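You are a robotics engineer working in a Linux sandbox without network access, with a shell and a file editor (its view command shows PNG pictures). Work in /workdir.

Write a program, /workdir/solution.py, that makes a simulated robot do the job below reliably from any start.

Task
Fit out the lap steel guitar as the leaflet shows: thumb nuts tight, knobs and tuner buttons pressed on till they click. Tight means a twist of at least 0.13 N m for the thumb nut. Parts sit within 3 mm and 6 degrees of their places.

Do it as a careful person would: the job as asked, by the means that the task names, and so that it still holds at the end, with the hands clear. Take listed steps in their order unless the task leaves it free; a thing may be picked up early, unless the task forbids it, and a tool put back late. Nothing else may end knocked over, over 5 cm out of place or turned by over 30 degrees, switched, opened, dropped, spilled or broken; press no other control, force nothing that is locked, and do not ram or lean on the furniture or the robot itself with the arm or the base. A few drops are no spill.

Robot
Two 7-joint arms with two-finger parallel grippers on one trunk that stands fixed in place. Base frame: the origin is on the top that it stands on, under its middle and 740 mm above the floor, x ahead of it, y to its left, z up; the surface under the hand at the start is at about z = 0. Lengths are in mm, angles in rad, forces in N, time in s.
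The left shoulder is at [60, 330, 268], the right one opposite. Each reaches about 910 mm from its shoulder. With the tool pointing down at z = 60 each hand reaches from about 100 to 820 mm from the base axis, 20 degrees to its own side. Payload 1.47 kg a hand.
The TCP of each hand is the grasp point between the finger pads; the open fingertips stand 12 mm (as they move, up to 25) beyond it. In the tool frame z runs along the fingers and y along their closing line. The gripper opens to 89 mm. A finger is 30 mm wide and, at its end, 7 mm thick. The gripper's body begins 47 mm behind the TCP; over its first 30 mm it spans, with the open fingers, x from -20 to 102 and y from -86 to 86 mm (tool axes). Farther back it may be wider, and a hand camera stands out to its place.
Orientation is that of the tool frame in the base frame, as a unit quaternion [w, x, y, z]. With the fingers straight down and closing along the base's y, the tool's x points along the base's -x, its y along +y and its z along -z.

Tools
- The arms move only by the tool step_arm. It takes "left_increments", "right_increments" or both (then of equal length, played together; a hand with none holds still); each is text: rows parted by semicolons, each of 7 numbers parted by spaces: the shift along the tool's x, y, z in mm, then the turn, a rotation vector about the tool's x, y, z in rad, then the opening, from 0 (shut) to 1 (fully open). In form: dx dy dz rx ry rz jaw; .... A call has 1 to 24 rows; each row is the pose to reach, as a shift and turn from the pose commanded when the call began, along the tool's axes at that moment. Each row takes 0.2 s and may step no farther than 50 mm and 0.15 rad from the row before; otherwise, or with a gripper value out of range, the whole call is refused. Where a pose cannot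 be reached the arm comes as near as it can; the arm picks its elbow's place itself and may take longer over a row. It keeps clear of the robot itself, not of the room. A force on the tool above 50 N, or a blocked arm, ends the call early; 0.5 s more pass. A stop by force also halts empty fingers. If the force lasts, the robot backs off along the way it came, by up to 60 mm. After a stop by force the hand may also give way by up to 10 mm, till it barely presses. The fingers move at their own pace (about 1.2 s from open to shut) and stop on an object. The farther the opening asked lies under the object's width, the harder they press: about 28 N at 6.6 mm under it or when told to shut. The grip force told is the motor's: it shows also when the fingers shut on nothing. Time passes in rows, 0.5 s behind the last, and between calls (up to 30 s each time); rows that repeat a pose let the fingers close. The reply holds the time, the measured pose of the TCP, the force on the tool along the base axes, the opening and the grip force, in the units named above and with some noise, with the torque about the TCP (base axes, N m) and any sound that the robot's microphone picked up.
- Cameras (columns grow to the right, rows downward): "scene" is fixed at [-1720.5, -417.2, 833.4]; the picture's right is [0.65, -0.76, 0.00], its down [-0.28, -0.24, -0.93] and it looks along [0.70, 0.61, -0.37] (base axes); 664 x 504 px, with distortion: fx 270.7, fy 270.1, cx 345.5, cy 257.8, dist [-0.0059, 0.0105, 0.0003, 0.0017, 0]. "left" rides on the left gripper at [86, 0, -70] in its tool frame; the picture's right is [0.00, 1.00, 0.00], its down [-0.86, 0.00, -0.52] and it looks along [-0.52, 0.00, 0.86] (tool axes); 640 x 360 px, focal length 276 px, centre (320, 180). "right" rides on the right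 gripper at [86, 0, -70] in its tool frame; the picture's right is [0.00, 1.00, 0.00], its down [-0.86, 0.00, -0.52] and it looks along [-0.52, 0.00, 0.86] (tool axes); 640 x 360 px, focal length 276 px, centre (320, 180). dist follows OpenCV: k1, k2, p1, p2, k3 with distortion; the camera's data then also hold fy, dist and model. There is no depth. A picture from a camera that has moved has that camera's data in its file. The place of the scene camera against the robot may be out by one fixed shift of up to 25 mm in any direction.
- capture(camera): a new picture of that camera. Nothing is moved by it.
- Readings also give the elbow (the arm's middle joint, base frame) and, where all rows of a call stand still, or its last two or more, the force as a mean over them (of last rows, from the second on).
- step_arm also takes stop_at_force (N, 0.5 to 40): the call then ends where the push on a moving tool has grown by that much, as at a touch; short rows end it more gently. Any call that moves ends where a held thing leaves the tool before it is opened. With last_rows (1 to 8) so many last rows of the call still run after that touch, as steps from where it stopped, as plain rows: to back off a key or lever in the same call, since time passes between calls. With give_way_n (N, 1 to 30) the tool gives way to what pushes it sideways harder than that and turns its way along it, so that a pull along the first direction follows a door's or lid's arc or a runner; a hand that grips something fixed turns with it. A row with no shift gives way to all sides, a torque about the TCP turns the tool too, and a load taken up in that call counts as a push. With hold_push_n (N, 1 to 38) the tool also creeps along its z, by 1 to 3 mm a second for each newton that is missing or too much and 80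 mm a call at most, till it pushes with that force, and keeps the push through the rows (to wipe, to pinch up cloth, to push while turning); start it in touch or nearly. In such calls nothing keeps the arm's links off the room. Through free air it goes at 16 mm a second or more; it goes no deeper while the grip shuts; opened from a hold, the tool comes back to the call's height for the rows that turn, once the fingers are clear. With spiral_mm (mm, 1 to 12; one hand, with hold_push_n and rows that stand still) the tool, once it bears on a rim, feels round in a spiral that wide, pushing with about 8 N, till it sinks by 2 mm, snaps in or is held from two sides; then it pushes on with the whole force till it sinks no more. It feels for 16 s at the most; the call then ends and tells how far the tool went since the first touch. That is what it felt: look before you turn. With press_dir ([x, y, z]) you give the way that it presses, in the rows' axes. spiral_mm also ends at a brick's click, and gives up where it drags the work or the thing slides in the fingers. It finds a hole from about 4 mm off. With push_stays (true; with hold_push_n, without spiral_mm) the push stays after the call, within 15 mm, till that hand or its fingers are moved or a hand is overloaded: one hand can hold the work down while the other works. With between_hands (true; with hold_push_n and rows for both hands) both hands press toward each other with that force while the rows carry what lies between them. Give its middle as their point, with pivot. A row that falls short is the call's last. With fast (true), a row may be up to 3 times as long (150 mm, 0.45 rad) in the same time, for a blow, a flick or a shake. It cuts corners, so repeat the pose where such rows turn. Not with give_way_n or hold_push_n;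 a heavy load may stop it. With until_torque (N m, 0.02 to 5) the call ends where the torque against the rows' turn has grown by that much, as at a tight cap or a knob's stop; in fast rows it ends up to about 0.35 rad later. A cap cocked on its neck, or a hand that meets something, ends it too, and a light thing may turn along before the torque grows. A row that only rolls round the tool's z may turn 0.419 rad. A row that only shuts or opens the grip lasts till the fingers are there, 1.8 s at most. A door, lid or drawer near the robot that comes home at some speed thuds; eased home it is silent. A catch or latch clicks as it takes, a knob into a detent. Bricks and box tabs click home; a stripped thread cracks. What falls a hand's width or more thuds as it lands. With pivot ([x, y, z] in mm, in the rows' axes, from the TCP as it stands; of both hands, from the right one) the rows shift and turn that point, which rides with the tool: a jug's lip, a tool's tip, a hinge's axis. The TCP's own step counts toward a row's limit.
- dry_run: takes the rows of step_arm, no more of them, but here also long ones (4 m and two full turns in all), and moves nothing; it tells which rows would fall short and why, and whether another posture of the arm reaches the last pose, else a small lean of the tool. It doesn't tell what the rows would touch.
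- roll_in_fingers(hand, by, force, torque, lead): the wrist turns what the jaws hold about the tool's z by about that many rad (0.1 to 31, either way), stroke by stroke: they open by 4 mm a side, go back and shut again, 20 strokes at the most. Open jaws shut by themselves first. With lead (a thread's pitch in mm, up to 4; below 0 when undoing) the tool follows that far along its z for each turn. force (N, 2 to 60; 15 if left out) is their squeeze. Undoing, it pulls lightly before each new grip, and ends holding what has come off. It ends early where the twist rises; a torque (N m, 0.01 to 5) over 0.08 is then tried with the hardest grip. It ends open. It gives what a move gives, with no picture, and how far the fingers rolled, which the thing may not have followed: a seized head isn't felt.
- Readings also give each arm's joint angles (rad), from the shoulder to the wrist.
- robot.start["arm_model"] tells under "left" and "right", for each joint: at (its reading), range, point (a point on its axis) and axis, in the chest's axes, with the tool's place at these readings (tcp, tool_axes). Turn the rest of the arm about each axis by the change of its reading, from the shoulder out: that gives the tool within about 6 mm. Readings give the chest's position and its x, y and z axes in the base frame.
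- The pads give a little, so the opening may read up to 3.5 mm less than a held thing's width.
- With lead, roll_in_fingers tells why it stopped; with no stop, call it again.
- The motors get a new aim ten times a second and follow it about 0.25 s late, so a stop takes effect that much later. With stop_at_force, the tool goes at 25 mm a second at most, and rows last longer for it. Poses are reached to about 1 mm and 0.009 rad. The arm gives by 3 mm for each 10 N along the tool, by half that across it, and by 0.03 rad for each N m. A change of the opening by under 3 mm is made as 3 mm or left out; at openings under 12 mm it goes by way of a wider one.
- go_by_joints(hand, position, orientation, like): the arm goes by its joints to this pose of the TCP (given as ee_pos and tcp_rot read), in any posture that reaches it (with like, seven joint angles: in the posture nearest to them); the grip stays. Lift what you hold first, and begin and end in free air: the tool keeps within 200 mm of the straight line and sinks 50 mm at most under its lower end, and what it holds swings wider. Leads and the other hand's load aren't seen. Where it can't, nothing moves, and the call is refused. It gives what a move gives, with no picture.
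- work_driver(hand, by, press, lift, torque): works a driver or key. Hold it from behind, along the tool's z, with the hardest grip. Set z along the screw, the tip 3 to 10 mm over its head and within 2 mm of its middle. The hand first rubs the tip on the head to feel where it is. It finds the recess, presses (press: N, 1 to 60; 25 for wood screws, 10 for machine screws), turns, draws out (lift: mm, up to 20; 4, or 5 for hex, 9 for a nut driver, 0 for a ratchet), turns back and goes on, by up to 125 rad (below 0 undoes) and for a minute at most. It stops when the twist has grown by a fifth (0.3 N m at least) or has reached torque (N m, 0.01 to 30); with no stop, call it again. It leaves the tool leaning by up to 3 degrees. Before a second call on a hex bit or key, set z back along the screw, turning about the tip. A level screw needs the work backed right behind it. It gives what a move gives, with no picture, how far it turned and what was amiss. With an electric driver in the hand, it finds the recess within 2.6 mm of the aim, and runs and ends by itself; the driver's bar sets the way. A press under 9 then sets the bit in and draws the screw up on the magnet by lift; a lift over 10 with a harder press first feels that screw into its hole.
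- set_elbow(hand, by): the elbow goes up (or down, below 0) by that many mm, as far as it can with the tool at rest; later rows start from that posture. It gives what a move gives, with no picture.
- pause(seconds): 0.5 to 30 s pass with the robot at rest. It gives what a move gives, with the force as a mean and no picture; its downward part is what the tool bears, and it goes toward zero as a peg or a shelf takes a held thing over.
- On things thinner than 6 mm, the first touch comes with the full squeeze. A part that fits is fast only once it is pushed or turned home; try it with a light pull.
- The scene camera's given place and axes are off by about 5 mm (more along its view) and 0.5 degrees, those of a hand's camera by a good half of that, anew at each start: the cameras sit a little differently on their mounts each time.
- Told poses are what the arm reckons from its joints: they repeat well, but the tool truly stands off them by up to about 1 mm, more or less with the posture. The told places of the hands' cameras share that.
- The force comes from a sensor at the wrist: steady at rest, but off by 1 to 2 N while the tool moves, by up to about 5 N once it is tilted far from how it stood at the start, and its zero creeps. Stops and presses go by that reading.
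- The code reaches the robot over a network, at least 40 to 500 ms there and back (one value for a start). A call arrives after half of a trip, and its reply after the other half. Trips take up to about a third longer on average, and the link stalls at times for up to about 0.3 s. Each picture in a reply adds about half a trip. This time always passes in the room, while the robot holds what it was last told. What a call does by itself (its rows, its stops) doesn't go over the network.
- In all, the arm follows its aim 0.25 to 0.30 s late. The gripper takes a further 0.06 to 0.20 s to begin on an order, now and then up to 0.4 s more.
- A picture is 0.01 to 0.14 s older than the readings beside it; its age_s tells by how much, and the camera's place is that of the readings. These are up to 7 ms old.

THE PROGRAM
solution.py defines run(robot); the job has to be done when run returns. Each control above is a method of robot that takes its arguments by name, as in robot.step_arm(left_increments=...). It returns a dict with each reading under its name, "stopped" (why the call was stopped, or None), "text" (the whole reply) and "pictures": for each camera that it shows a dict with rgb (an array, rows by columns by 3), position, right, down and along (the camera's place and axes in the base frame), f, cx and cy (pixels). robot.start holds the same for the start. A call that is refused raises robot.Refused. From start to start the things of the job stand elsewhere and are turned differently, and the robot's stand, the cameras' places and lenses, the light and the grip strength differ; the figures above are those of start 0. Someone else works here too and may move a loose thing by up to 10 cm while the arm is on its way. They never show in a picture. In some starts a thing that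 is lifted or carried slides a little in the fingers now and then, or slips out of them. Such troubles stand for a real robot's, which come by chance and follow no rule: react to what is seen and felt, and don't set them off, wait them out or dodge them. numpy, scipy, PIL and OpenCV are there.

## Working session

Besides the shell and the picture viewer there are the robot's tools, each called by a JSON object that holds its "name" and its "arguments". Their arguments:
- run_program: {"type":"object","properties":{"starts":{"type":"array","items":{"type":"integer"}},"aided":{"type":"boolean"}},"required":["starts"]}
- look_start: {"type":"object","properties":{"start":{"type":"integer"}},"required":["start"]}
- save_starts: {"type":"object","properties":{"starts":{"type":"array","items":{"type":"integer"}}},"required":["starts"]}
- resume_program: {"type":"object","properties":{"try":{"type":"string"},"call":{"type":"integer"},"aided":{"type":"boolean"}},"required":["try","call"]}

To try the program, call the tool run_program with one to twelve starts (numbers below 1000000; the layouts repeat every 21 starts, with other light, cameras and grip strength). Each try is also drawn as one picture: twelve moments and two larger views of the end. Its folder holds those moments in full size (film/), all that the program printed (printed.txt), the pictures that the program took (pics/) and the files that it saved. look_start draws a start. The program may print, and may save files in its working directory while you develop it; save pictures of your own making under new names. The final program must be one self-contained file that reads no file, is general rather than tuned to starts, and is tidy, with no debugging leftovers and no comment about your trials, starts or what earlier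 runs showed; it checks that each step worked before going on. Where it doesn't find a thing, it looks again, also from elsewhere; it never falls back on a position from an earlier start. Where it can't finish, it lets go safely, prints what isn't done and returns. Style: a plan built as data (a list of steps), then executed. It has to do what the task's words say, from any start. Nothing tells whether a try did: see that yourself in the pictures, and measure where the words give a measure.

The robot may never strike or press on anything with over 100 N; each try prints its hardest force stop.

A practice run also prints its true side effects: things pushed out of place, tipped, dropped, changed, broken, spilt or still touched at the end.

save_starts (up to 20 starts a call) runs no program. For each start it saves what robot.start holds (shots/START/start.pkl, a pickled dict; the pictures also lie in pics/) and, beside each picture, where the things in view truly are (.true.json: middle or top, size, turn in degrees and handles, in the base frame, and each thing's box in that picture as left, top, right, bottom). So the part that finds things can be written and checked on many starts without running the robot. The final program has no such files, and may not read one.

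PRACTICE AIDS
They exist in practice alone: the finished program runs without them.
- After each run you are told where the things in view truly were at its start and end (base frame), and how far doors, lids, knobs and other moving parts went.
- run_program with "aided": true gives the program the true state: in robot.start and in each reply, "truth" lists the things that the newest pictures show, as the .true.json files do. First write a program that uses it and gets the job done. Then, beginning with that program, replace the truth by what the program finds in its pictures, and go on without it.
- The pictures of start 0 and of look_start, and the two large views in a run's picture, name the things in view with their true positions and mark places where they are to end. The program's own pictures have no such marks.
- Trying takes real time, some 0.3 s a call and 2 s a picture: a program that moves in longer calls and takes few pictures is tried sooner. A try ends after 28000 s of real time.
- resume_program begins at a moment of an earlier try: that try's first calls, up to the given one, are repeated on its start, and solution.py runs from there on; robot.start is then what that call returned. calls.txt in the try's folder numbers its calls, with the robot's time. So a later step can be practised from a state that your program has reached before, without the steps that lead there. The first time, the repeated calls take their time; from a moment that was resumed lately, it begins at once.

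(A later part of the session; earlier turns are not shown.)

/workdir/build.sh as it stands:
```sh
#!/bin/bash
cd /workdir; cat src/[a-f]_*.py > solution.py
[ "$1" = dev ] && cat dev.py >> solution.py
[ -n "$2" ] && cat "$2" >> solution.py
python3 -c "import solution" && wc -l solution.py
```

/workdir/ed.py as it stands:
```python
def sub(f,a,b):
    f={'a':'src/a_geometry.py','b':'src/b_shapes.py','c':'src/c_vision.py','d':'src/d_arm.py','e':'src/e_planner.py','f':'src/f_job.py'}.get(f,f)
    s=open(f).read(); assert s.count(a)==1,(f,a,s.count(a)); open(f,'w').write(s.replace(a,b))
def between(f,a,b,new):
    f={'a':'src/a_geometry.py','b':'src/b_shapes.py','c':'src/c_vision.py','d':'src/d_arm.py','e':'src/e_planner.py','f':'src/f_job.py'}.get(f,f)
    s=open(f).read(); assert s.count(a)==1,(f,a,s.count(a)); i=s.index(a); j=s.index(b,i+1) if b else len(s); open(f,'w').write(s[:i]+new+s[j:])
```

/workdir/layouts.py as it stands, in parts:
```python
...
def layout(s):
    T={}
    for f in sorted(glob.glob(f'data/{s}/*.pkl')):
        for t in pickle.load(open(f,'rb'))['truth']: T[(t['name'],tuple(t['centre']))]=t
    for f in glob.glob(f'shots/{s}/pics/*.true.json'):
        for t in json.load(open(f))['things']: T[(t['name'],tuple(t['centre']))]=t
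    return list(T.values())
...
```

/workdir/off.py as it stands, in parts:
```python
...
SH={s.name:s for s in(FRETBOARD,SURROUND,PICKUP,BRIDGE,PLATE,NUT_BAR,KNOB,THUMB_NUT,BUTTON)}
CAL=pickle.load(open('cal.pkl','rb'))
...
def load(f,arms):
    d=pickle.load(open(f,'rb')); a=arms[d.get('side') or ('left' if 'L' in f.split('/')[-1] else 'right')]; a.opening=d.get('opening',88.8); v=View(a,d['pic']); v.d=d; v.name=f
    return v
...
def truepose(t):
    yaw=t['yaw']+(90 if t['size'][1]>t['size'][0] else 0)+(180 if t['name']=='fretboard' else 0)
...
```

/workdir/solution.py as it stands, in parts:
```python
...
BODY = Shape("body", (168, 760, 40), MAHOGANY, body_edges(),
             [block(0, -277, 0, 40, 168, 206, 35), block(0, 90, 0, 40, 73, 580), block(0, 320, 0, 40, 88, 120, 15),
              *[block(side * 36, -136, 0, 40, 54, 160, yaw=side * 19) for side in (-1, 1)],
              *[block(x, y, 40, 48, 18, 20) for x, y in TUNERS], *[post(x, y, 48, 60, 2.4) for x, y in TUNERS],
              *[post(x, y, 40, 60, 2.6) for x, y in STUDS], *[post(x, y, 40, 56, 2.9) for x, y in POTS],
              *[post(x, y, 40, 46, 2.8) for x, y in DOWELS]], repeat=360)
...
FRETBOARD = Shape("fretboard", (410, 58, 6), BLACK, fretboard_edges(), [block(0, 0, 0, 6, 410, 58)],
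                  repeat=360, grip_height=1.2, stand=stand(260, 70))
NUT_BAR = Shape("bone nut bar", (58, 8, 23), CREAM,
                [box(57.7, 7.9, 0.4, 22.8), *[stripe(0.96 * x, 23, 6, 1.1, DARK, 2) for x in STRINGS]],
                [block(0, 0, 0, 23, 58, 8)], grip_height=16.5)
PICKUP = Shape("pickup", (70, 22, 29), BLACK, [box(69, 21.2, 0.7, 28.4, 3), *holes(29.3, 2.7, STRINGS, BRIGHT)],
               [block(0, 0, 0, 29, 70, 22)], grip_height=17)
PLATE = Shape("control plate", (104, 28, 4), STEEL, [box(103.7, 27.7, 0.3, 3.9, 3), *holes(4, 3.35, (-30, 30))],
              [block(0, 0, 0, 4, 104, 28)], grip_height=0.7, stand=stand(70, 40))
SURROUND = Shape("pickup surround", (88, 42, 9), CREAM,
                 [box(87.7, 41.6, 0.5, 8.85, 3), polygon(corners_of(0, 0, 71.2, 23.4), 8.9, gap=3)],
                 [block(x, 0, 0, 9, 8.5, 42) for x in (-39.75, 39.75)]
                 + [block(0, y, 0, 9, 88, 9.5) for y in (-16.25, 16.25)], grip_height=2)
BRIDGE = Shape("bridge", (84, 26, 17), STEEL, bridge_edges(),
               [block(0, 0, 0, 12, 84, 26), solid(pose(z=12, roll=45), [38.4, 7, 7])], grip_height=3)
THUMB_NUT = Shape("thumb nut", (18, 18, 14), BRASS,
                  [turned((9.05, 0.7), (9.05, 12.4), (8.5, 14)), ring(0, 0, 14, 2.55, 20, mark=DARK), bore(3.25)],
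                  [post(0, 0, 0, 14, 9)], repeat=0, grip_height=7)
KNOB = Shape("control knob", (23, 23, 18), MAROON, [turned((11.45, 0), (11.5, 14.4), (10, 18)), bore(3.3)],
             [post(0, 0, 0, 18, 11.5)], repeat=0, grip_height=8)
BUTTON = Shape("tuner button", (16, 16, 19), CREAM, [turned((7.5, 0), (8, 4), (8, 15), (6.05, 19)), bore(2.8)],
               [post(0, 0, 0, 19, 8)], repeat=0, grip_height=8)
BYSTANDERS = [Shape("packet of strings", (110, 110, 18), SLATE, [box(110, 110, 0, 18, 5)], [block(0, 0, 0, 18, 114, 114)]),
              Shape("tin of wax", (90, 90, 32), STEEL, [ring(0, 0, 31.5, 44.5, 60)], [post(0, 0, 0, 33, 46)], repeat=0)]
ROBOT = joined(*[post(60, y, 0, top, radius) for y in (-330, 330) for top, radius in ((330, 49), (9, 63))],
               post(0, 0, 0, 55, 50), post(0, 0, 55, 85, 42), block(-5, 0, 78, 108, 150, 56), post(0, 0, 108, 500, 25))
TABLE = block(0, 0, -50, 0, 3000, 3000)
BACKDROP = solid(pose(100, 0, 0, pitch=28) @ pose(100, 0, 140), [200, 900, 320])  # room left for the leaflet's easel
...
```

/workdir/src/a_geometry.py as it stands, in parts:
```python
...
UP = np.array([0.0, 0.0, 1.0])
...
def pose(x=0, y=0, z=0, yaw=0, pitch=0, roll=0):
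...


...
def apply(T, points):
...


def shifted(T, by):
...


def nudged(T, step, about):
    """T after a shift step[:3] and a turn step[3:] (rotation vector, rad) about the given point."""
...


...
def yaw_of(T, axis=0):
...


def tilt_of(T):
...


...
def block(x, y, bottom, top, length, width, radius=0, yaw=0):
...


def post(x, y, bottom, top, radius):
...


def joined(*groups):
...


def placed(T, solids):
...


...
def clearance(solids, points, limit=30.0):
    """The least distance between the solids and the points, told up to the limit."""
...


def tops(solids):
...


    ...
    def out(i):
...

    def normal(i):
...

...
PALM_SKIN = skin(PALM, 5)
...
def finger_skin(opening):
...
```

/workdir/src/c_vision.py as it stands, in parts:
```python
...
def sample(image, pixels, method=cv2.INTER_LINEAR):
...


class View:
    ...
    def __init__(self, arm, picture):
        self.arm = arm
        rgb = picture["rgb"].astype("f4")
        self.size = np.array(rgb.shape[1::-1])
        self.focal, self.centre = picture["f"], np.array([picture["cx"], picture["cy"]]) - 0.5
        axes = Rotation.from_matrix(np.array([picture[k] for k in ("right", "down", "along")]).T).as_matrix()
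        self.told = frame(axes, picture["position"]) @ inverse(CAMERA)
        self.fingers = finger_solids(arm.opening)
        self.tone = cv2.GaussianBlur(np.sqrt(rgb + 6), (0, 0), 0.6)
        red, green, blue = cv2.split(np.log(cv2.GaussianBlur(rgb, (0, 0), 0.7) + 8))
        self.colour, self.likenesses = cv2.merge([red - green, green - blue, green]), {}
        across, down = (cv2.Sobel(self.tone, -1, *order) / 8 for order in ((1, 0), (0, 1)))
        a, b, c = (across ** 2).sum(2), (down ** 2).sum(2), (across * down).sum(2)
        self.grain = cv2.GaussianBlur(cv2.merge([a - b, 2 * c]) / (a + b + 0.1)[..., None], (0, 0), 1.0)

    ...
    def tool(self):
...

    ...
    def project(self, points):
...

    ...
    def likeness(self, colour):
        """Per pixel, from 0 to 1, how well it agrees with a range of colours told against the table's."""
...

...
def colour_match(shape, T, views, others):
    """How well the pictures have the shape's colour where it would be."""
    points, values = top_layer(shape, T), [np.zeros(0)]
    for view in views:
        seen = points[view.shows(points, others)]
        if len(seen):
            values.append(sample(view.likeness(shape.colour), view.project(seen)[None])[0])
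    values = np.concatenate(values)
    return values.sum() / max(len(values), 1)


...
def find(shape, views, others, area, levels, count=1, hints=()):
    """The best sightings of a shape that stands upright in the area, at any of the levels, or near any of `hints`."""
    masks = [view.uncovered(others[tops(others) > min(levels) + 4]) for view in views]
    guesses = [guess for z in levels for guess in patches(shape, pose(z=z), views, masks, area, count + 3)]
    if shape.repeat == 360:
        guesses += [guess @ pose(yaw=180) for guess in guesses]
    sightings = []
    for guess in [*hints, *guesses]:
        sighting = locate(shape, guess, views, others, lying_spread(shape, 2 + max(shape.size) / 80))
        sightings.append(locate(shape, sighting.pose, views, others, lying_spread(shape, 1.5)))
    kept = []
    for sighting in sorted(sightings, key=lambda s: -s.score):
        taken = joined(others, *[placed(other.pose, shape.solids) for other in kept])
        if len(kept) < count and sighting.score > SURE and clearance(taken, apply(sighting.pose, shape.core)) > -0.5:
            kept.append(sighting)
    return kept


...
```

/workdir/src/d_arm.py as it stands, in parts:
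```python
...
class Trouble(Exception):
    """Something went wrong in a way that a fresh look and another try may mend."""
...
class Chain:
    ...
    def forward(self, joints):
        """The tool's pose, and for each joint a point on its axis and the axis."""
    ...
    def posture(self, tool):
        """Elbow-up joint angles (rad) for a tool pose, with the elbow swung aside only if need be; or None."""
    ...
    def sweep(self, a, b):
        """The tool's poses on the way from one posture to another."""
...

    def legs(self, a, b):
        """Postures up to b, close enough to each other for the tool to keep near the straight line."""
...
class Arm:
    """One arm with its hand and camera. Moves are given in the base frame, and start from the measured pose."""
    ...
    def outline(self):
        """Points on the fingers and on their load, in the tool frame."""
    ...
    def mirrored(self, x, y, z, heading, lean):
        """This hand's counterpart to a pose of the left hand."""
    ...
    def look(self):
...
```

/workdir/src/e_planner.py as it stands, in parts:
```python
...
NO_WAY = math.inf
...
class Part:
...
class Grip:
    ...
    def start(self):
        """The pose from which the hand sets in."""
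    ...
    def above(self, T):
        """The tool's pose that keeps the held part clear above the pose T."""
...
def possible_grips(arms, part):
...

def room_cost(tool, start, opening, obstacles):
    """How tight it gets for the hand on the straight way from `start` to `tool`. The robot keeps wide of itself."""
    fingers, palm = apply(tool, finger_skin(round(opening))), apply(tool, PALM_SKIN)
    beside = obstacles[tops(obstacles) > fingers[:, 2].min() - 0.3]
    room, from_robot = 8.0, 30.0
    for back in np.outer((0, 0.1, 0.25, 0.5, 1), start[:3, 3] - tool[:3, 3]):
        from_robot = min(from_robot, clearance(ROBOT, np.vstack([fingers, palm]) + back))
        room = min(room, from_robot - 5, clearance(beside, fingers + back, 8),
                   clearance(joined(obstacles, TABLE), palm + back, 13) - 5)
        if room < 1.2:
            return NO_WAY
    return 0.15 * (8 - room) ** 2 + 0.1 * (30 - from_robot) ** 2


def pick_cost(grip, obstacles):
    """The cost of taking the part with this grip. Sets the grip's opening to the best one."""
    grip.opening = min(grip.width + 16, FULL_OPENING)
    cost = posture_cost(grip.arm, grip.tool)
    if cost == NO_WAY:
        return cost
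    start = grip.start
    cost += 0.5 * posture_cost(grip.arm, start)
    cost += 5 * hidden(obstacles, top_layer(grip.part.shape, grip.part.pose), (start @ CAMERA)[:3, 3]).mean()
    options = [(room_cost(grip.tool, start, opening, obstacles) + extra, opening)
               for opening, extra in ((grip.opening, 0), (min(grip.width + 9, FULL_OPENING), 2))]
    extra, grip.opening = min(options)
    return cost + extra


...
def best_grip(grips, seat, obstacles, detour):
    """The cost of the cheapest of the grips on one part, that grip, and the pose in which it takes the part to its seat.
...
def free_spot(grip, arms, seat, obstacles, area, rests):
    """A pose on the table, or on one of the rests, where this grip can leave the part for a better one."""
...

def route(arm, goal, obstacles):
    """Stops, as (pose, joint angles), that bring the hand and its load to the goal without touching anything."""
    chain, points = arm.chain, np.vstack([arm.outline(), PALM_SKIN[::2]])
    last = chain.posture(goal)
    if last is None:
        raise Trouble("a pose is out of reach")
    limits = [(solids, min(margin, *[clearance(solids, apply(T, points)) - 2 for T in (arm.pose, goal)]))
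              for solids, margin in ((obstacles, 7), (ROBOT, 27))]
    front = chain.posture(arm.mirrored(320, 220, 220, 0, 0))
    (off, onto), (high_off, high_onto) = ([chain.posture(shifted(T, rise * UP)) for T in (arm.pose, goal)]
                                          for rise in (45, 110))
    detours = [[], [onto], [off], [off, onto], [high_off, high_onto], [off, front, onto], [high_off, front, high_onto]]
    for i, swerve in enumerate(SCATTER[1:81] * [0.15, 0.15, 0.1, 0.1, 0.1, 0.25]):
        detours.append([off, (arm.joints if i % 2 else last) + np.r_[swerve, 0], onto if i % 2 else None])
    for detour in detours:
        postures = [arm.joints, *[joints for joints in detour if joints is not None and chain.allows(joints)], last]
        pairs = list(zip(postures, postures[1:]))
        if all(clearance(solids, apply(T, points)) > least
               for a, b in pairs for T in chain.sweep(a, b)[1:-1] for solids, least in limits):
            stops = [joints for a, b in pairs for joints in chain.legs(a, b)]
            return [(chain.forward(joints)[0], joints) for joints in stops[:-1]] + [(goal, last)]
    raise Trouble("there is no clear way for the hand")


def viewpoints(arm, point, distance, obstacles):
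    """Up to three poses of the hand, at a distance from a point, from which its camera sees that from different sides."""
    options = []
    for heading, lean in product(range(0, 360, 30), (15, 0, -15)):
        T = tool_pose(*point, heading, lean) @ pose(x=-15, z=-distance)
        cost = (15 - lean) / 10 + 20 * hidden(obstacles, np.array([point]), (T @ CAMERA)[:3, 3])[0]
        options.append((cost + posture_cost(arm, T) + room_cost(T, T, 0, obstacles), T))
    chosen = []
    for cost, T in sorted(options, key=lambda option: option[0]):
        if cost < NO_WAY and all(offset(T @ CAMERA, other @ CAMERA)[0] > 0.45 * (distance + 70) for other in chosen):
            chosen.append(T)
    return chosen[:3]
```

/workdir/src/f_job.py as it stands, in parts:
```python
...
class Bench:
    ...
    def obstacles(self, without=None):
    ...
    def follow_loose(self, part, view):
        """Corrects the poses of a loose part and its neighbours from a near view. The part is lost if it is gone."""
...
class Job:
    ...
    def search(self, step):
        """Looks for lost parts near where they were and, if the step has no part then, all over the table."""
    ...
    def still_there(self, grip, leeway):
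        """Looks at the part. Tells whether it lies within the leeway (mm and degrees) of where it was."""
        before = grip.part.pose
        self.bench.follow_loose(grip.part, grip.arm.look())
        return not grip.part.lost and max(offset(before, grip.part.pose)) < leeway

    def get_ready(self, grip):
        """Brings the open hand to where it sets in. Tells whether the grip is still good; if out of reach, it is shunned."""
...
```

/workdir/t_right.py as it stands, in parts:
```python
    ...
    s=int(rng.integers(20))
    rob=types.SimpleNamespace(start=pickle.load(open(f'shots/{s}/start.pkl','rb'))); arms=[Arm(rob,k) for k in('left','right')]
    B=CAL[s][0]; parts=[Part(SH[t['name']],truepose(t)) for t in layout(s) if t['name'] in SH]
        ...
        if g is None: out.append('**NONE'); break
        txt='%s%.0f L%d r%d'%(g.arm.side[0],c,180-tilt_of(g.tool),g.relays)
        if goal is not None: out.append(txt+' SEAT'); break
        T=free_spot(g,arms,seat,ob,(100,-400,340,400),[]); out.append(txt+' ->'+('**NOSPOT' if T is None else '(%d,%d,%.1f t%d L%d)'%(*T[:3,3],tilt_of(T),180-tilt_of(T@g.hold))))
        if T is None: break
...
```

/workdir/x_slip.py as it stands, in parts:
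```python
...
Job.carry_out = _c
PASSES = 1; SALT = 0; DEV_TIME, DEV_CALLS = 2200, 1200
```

View /workdir/v/m.png

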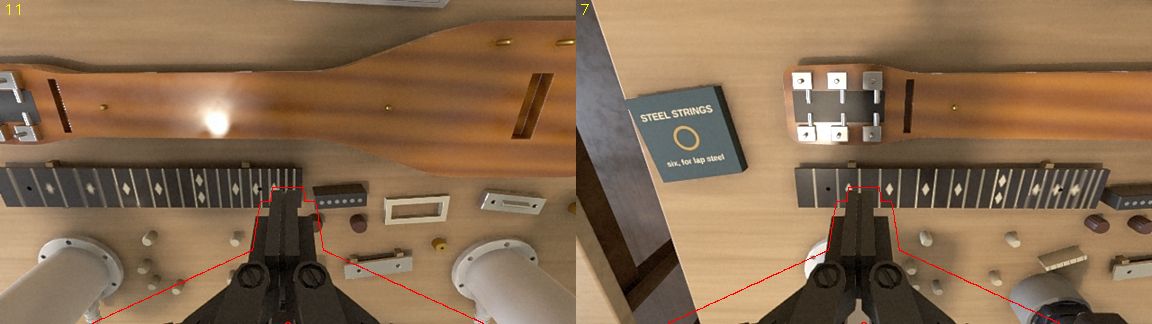

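```bash
cd /workdir && cat > t.py <<'E'
from ed import *
sub('b','''               post(0, 0, 0, 55, 50),''','''               *[block(-12, y, 0, 46, 60, 52) for y in (-330, 330)],
               post(0, 0, 0, 55, 50),''')
sub('c','''        self.colour, self.likenesses = cv2.merge([red - green, green - blue, green]), {}
''','''        self.colour, self.likenesses = cv2.merge([red - green, green - blue, green]), {}
        self.glare = np.float32(rgb.max(2) > 245)
''')
sub('c','''    """How well the pictures have the shape's colour where it would be."""''','''    """How well the pictures have the shape's colour where it would be. Glare may hide any colour."""''')
sub('c','''sample(view.likeness(shape.colour), view.project(seen)[None])[0])''','''sample(np.maximum(view.likeness(shape.colour), view.glare), view.project(seen)[None])[0])''')
sub('c','area, count + 3)]','area, count + 3 + len(views) // 2)]')
sub('f','''        self.bench.follow_loose(grip.part, grip.arm.look())
''','''        self.bench.follow_loose(grip.part, grip.arm.look())
        if grip.part.lost:
            self.shunned.append((grip.arm, grip.tool))
''')
between('e','def room_cost(','def pick_cost(','''def room_cost(tool, start, opening, obstacles):
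    """How tight it gets for the hand on the straight way from `start` to `tool`. The robot keeps wide of itself."""
    fingers, palm = apply(tool, finger_skin(round(opening))), apply(tool, PALM_SKIN)
    beside = obstacles[tops(obstacles) > fingers[:, 2].min() - 0.3]
    room, from_robot = 8.0, 30.0
    for back in np.outer((0, 0.1, 0.25, 0.5, 1), start[:3, 3] - tool[:3, 3]):
        from_robot = min(from_robot, clearance(ROBOT, fingers + back), clearance(ROBOT, palm + back, 45) - 15)
        room = min(room, from_robot, clearance(beside, fingers + back, 8),
                   clearance(joined(obstacles, TABLE), palm + back, 13) - 5)
        if room < 1.2:
            return NO_WAY
    return 0.15 * (8 - room) ** 2 + 0.1 * (30 - from_robot) ** 2


''')
between('e','def route(','def viewpoints(','''def winding_way(chain, first, last, free):
    """Postures from first to last, found by growing ways out from both at random till two of them can be joined."""
    rng, ways = np.random.default_rng(0), ([[first]], [[last]])
    for turn in range(900):
        ours, theirs = ways[turn % 2], ways[1 - turn % 2]
        way = ours[rng.integers(len(ours))]
        T = chain.forward(way[-1])[0]
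        T = nudged(T, rng.normal([0, 0, 15, 0, 0, 0], [45, 45, 25, 0.12, 0.12, 0.45]), T[:3, 3])
        joints = chain.posture(T) if tilt_of(T) > 120 else None
        if joints is not None and free(way[-1], joints):
            ours.append([*way, joints])
            other = min(theirs, key=lambda other: np.linalg.norm(other[-1] - joints))
            if free(joints, other[-1]):
                return [*ours[-1], *other[::-1]][::-1 if turn % 2 else 1]
    raise Trouble("there is no clear way for the hand")


def route(arm, goal, obstacles):
    """Stops, as (pose, joint angles), that bring the hand and its load to the goal without touching anything."""
    chain, last = arm.chain, arm.chain.posture(goal)
    if last is None:
        raise Trouble("a pose is out of reach")
    fingers, palm = arm.outline(), PALM_SKIN[::2]
    wanted = [(obstacles, np.vstack([fingers, palm]), 7), (ROBOT, fingers, 27), (ROBOT, palm, 40)]
    limits = [(solids, points, min(margin, *[clearance(solids, apply(T, points), 50) - 2 for T in (arm.pose, goal)]))
              for solids, points, margin in wanted]

    def free(a, b):
        return all(clearance(solids, apply(T, points), least + 1) > least
                   for T in chain.sweep(a, b)[:0:-1] for solids, points, least in limits)

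    front = chain.posture(arm.mirrored(320, 220, 220, 0, 0))
    off, onto = (chain.posture(shifted(T, 45 * UP)) for T in (arm.pose, goal))
    for detour in [[], [onto], [off], [off, onto], [off, front, onto]]:
        postures = [arm.joints, *[joints for joints in detour if joints is not None], last]
        if all(map(free, postures, postures[1:])):
            break
    else:
        postures = winding_way(chain, arm.joints, last, free)
        for i in range(len(postures) - 2, 0, -1):
            if free(postures[i - 1], postures[i + 1]):
                del postures[i]
    stops = [joints for a, b in zip(postures, postures[1:]) for joints in chain.legs(a, b)]
    return [(chain.forward(joints)[0], joints) for joints in stops[:-1]] + [(goal, last)]


''')
E
python3 t.py
cat > t_route.py <<'E'
# offline: round parts at random places near the arm bases; grip, route in, spot, route out
from off import *
import types
rng=np.random.default_rng(int(sys.argv[1]))
SEATS={THUMB_NUT:pose(30,-337,52),KNOB:pose(64,-217,45),BUTTON:pose(28,321,49),BRIDGE:pose(0,-337,40),NUT_BAR:pose(0,245,32),PLATE:pose(64,-247,40,90),PICKUP:pose(0,-273,26),SURROUND:pose(0,-273,40)}
order=[FRETBOARD,NUT_BAR,PICKUP,PLATE,SURROUND,BRIDGE,THUMB_NUT,KNOB,BUTTON]
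for it in range(int(sys.argv[2])):
    s=int(rng.integers(20)); sh=[BUTTON,THUMB_NUT,BUTTON,KNOB,BRIDGE,NUT_BAR,PLATE,PICKUP,SURROUND][it%9] if len(sys.argv)<4 else SH[sys.argv[3]]
    rob=types.SimpleNamespace(start=pickle.load(open(f'shots/{s}/start.pkl','rb'))); arms=[Arm(rob,k) for k in('left','right')]
    B=CAL[s][0]; parts=[Part(SH[t['name']],truepose(t)) for t in layout(s) if t['name'] in SH]
    fixed=joined(ROBOT,placed(B,joined(BODY.solids,BACKDROP)),placed(B@pose(-42,515,0,8),BYSTANDERS[0].solids),placed(B@pose(-42,-525),BYSTANDERS[1].solids),*[placed(shifted(p.pose,-12*UP),p.shape.stand) for p in parts if p.shape.stand is not None and p.shape is not sh]); t0=time.time()
    mine=[p for p in parts if p.shape is sh]; me=mine[rng.integers(len(mine))]; parts=[p for p in parts if order.index(p.shape)>=order.index(sh) and p is not me]
    ob=joined(fixed,*[p.solids for p in parts]); seat=B@SEATS[sh]
    for _ in range(100):
        a=rng.uniform(0,7); r=rng.uniform(30,100); T=pose(*me.pose[:2,3]+r*np.array([np.cos(a),np.sin(a)]),0,yaw_of(me.pose)+rng.normal(0,10))
        if clearance(ob,apply(T,sh.skin))>8: break
    me.pose=T; out=['%s at %s:'%(sh.name,T[:2,3].round())]
    c,g,goal=best_grip(possible_grips(arms,me),seat,ob,12 if sh.round else 25)
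    if g is None: print(s,*out,'**NONE'); continue
    arm=g.arm; out.append('%s%.0f L%d'%(arm.side[0],c,180-tilt_of(g.tool)))
    def go(T):
        t=time.time()
        try: R=route(arm,T,joined(TABLE,ob)); out.append('ok%d(%.1fs)'%(len(R),time.time()-t))
        except Trouble as e: out.append('**NOWAY(%.1fs)'%(time.time()-t))
        arm.pose=T; arm.joints=arm.chain.posture(T)
    arm.pose=arm.mirrored(340,300,130,0,0); arm.joints=arm.chain.posture(arm.pose); arm.opening=g.opening
    go(g.start); arm.load=g; arm.opening=g.width
    if goal is None: goal=free_spot(g,arms,seat,ob,(100,-400,340,400),[])
    if goal is None: out.append('**NOSPOT')
    else: go(g.above(goal))
    print(s,*out,flush=True)
E
(timeout 500 python3 t_route.py 1 70 > v/r1.txt & timeout 500 python3 t_route.py 2 70 > v/r2.txt; wait); cat v/r1.txt v/r2.txt | wc -l; cat v/r1.txt v/r2.txt | grep -E "\*\*|\(([1-9][0-9]*)\.[0-9]s|[lr][3-9][0-9] "
```

```text
140
4 thumb nut at [  68. -247.]: r50 L35 ok1(0.0s) ok1(0.0s)
5 control plate at [ 99. -28.]: **NONE
13 control plate at [ 92. -77.]: r52 L9 ok1(0.0s) ok2(0.2s)
16 thumb nut at [  94. -403.]: r50 L35 ok1(0.0s) ok1(0.0s)
4 pickup surround at [ 254. -136.]: **NONE
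18 tuner button at [ -9. 272.]: l55 L24 ok3(1.1s) ok3(0.2s)
11 bone nut bar at [102.  25.]: l50 L30 ok1(0.0s) ok1(0.0s)
5 control plate at [ 83. -60.]: r88 L9 ok1(0.0s) ok2(0.4s)
16 tuner button at [ 35. 242.]: l43 L24 ok2(1.4s) ok4(0.8s)
8 control plate at [ 143. -164.]: r30 L20 ok1(0.0s) ok1(0.0s)
5 tuner button at [  4. 225.]: l15 L24 ok3(1.3s) ok4(1.2s)
17 bone nut bar at [ 83. -19.]: **NONE
7 tuner button at [ 74. 251.]: l71 L25 ok1(0.0s) ok2(0.0s)
```

```bash
cd /workdir && (timeout 550 python3 t_plan.py 0 1 2 3 4 5 6 7 8 9 > v/p.txt & timeout 550 python3 t_plan.py 10 11 12 13 14 15 16 17 18 19 > v/p2.txt; wait); cat v/p.txt v/p2.txt | python3 -c "
import sys,re
for l in sys.stdin:
    p=l.split(' | '); print(l.split()[0],[x.strip() for x in p if '**' in x or re.search(r':[lr]([3-9]\d|\d\d\d)',x)])"; sed -i 's/SALT = 0/SALT = 1/' x_slip.py; ./build.sh dev x_slip.py
```

```text
0 ['butt:l30 L35 ->(175,100)']
1 []
2 []
3 ['nut:r50 L35 ->(300,-325)', 'knob:l38 L35 n ->(175,-25)', 'knob:r35 L35 ->(175,-75)', 'butt:l50 L35 ->(175,100)']
4 []
5 ['plat:r47 L-10 o25', 'butt:l33 L35 ->(175,100)']
6 []
7 ['**bone nut bar NONE', 'brid:r40 L30 o19 ->(225,-50)']
8 []
9 ['bar:l47 L30 end o0']
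10 []
11 ['butt:l31 L35 ->(175,100)']
12 []
13 []
14 ['butt:r33 L35 ->(200,125)', 'butt:l47 L35 ->(200,125)']
15 ['butt:r33 L35 ->(150,100)']
16 []
17 []
18 ['brid:r33 L30 o14', 'butt:l47 L35 ->(125,100)']
19 ['plat:r35 L20 o-4', 'nut:r31 L35 ->(275,-225)']
2015 solution.py
```

```bash
cd /workdir && cat > t.py <<'E'
from ed import *
sub('e','''        room = min(room, from_robot, clearance(beside, fingers + back, 8),''','''        room = min(room, from_robot + 10, clearance(beside, fingers + back, 8),''')
E
python3 t.py; (timeout 550 python3 t_plan.py 3 5 7 9 > v/p.txt & timeout 550 python3 t_plan.py 14 18 19 > v/p2.txt; wait); cat v/p.txt v/p2.txt | python3 -c "
import sys,re
for l in sys.stdin:
    p=l.split(' | '); print(l.split()[0],[x.strip() for x in p if '**' in x or re.search(r':[lr]([3-9]\d|\d\d\d)',x)])"; ./build.sh dev x_slip.py
```

```text
3 ['nut:r50 L35 ->(300,-325)', 'knob:l38 L35 n ->(175,-25)', 'knob:r35 L35 ->(175,-75)', 'butt:l50 L35 ->(175,100)']
5 ['plat:r47 L-10 o25', 'butt:l33 L35 ->(175,100)']
7 ['bar:l131 L30 end o0', 'brid:r40 L30 o19 ->(225,-50)']
9 ['bar:l47 L30 end o0']
14 ['butt:r33 L35 ->(200,125)', 'butt:l47 L35 ->(200,125)']
18 ['brid:r33 L30 o14', 'butt:l47 L35 ->(125,100)']
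19 ['plat:r35 L20 o-4', 'nut:r31 L35 ->(275,-225)']
2015 solution.py
```

{"name": "run_program", "arguments": {"starts": [2,14], "aided": true}}

```text
start 2: the program ran to its end; ended at 1130 s after 587 calls; force stops 0; side effects: none; picture: runs/030_start2/film.png
truly, at the start (base frame, mm): fretboard middle [260.0, 235.0, 15.0], turned -90.0 degrees; bone nut bar middle [135.0, 10.0, 12.0], turned -9.0 degrees; pickup middle [229.0, -23.0, 15.0], turned -6.0 degrees; pickup surround middle [236.0, -124.0, 5.0], turned 6.0 degrees; control plate middle [151.0, -168.0, 14.0], turned -107.0 degrees; bridge middle [230.0, -289.0, 9.0], turned -9.0 degrees; control knob middle [159.0, 73.0, 9.0], turned -73.0 degrees; control knob middle [149.0, -62.0, 9.0], turned -76.0 degrees; lap steel body middle [372.0, 55.0, 30.0], turned -90.0 degrees; leaflet middle [582.0, 50.0, 133.0], turned -87.0 degrees; tin of wax middle [330.0, -470.0, 16.0], turned -90.0 degrees
truly, at the end (base frame, mm): 
0 1113.8]   follow_body (372.4 55.1 -0.5 y-0.1 t0.0)  
[580 1113.8]   in_place True fit 0.83 share 0.90 col 0.70 d [-0.08 -0.05  0.07] 0.1deg  
[580 1113.8]   in_place False fit 0.00 share 0.00 col 0.00 d [0. 0. 0.] 0.0deg  
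[582 1119.6]     see body fit 0.50 share 0.58 d [-0.17 -1.2   0.45] [-0.02  0.    0.02] 
[582 1119.6]   follow_body (372.4 54.1 -0.2 y-0.1 t0.0)  
[582 1119.6]   in_place True fit 0.82 share 0.77 col 0.85 d [0.42 0.45 0.35] 0.2deg  
[582 1119.6]   in_place False fit 0.00 share 0.00 col 0.00 d [0. 0. 0.] 0.0deg  
[582 1119.6]   in_place True fit 0.84 share 0.69 col 1.00 d [0.78 0.9  1.03] 0.2deg  
[582 1119.6]   in_place False fit 0.00 share 0.00 col 0.00 d [0. 0. 0.] 0.0deg  
[582 1119.6]   in_place True fit 0.69 share 0.80 col 0.98 d [0.15 0.41 0.9 ] 0.7deg  
[582 1119.6]   in_place False fit 0.00 share 0.00 col 0.00 d [0. 0. 0.] 0.0deg  
[582 1119.6]   in_place True fit 0.70 share 0.97 col 0.98 d [-0.09  0.42 -1.4 ] 0.3deg  
[582 1119.6]   in_place False fit 0.00 share 0.00 col 0.00 d [0. 0. 0.] 0.0deg  
[582 1119.6]   in_place False fit 0.00 share 0.00 col 0.00 d [0. 0. 0.] 0.0deg  
[586 1126.5]     see body fit 0.76 share 1.93 d [-0.65  1.26  0.01] [0.   0.   0.04] 
[586 1126.5]   follow_body (371.9 55.3 -0.2 y-0.1 t0.0)  
[586 1126.5]   in_place True fit 0.73 share 0.96 col 0.85 d [ 0.1  -0.21  0.78] 0.6deg  
[586 1126.5]   review left: ['the bone nut bar at (0, 245) on the body', 'the control plate at (64, -247) on the body', 'the thumb nut at (-30, -337) on the body', 'the thumb nut at (30, -337) on the body', 'the control knob at (64, -217) on the body', 'the control knob at (64, -277) on the body', 'the tuner button at (28, 321) on the body', 'the tuner button at (28, 285) on the body', 'the tuner button at (-28, 357) on the body', 'the tuner button at (-28, 321) on the body', 'the tuner button at (-28, 285) on the body'] 
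Not done: the bone nut bar at (0, 245) on the body.
Not done: the control plate at (64, -247) on the body.
Not done: the thumb nut at (-30, -337) on the body.
Not done: the thumb nut at (30, -337) on the body.
Not done: the control knob at (64, -217) on the body.
Not done: the control knob at (64, -277) on the body.
Not done: the tuner button at (28, 321) on the body.
Not done: the tuner button at (28, 285) on the body.
Not done: the tuner button at (-28, 357) on the body.
Not done: the tuner button at (-28, 321) on the body.
Not done: the tuner button at (-28, 285) on the body.
[587 1129.6] end; real 874 s

start 14: the program ran to its end; ended at 933 s after 561 calls; force stops 0; side effects: none; picture: runs/030_start14/film.png
truly, at the start (base frame, mm): fretboard middle [260.0, 135.0, 15.0], turned -90.0 degrees; bone nut bar middle [154.0, -17.0, 12.0], turned 27.0 degrees; pickup middle [248.0, -123.0, 15.0], turned 17.0 degrees; pickup surround middle [230.0, -226.0, 5.0], turned -1.0 degrees; control plate middle [112.0, -214.0, 14.0], turned -75.0 degrees; bridge middle [240.0, -359.0, 9.0], turned 20.0 degrees; lap steel body middle [372.0, -45.0, 30.0], turned -90.0 degrees; leaflet middle [580.0, -6.0, 133.0], turned -93.0 degrees; tin of wax middle [330.0, -570.0, 16.0], turned -90.0 degrees; long batten rest middle [260.0, 135.0, 6.0], turned -90.0 degrees
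truly, at the end (base frame, mm): fretboard middle [373.0, -12.0, 43.0], turned -90.0 degrees; pickup middle [372.0, -318.0, 41.0], turned 90.0 degrees; pickup surround middle [372.0, -318.0, 45.0], turned -90.0 degrees; control plate middle [435.0, -292.0, 42.0], turned -90.0 degrees; bridge middle [372.0, -382.0, 49.0], turned 90.0 degrees; thumb nut middle [342.0, -382.0, 63.0], turned 97.0 degrees; thumb nut middle [154.0, -351.0, 7.0], turned -98.0 degrees; control knob middle [436.0, -262.0, 54.0], turned 110.0 degrees; control knob middle [169.0, -224.0, 9.0], turned -80.0 degrees; tuner button middle [123.0, 183.0, 10.0], turned -122.0 degrees; tuner button middle [123.0, 57.0, 10.0], turned -72.0 degrees; tuner button middle [86.0, 17.0, 10.0], turned -69.0 degrees; tin of wax middle [330.0, -570.0, 16.0], turned -90.0 degrees; banded pack of coasters middle [340.0, 770.0, 12.0], turned -90.0 degrees; wooden muddler middle [334.0, 900.0, 75.0], turned -90.0 degrees; short batten rest middle [112.0, -214.0, 6.0], turned -75.0 degrees
  1.   0.1] tilt 0 
[555  922.8]   in_place False fit 0.00 share 0.00 col 0.00 d [0. 0. 0.] 0.0deg err[-0.1  1.   0.1] tilt 0 
[557  925.4]     see body fit 0.81 share 0.61 d [ 0.52 -0.66 -0.04] [ 0.   -0.01  0.04] err[0.6 0.3 0.6] tilt 0
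[557  925.4]   follow_body (372.7 -44.7 0.5 y-0.1 t0.0) err[0.7 0.3 0.5] tilt 0 
[557  925.4]   in_place True fit 0.84 share 0.77 col 0.67 d [-0.07  0.39 -0.26] 0.3deg err[0.4 0.3 0. ] tilt 0 
[557  925.4]   in_place False fit 0.59 share 0.26 col 0.03 d [ 0.44 -0.43  0.6 ] 0.4deg err[1.4 0.2 0.5] tilt 0 
[557  925.4]   in_place True fit 0.87 share 0.56 col 0.30 d [-0.84  0.45  0.02] 0.5deg err[1.4 0.2 0.5] tilt 0 
[557  925.4]   in_place False fit 0.00 share 0.00 col 0.00 d [0. 0. 0.] 0.0deg err[ 0.8 -0.1 -0.4] tilt 0 
[557  925.4]   in_place True fit 0.86 share 0.82 col 0.99 d [-0.21  0.67  0.04] 0.4deg err[ 0.8 -0.1 -0.4] tilt 0 
[557  925.4]   in_place False fit 0.00 share 0.00 col 0.00 d [0. 0. 0.] 0.0deg err[0.3 0.3 0. ] tilt 0 
[557  925.4]   in_place True fit 0.67 share 0.83 col 0.73 d [-0.27  0.15 -0.38] 1.1deg err[0.3 0.3 0. ] tilt 0 
[557  925.4]   in_place False fit 0.00 share 0.00 col 0.00 d [0. 0. 0.] 0.0deg err[0.3 0.3 3. ] tilt 0 
[557  925.4]   in_place True fit 0.73 share 0.97 col 0.79 d [-0.54  0.89 -1.08] 0.7deg err[0.3 0.3 3. ] tilt 0 
[557  925.4]   in_place False fit 0.74 share 0.21 col 0.00 d [ 0.16  0.55 -0.26] 0.2deg err[0.4 0.2 0.5] tilt 0 
[557  925.4]   in_place True fit 0.86 share 0.95 col 0.53 d [ 0.15  0.21 -0.04] 0.6deg err[0.4 0.2 0.5] tilt 0 
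[557  925.4]   in_place True fit 0.85 share 0.92 col 0.92 d [-0.39  0.28  0.19] 0.1deg err[-86.   -2.7  51. ] tilt 86 
[557  925.4]   review left: ['the thumb nut at (-30, -337) on the body', 'the thumb nut at (30, -337) on the body', 'the control knob at (64, -277) on the body', 'the tuner button at (28, 321) on the body', 'the tuner button at (28, 285) on the body', 'the tuner button at (-28, 357) on the body', 'the tuner button at (-28, 321) on the body', 'the tuner button at (-28, 285) on the body'] 
Not done: the thumb nut at (-30, -337) on the body.
Not done: the thumb nut at (30, -337) on the body.
Not done: the control knob at (64, -277) on the body.
Not done: the tuner button at (28, 321) on the body.
Not done: the tuner button at (28, 285) on the body.
Not done: the tuner button at (-28, 357) on the body.
Not done: the tuner button at (-28, 321) on the body.
Not done: the tuner button at (-28, 285) on the body.
[560  932.7] end; real 767 s
```

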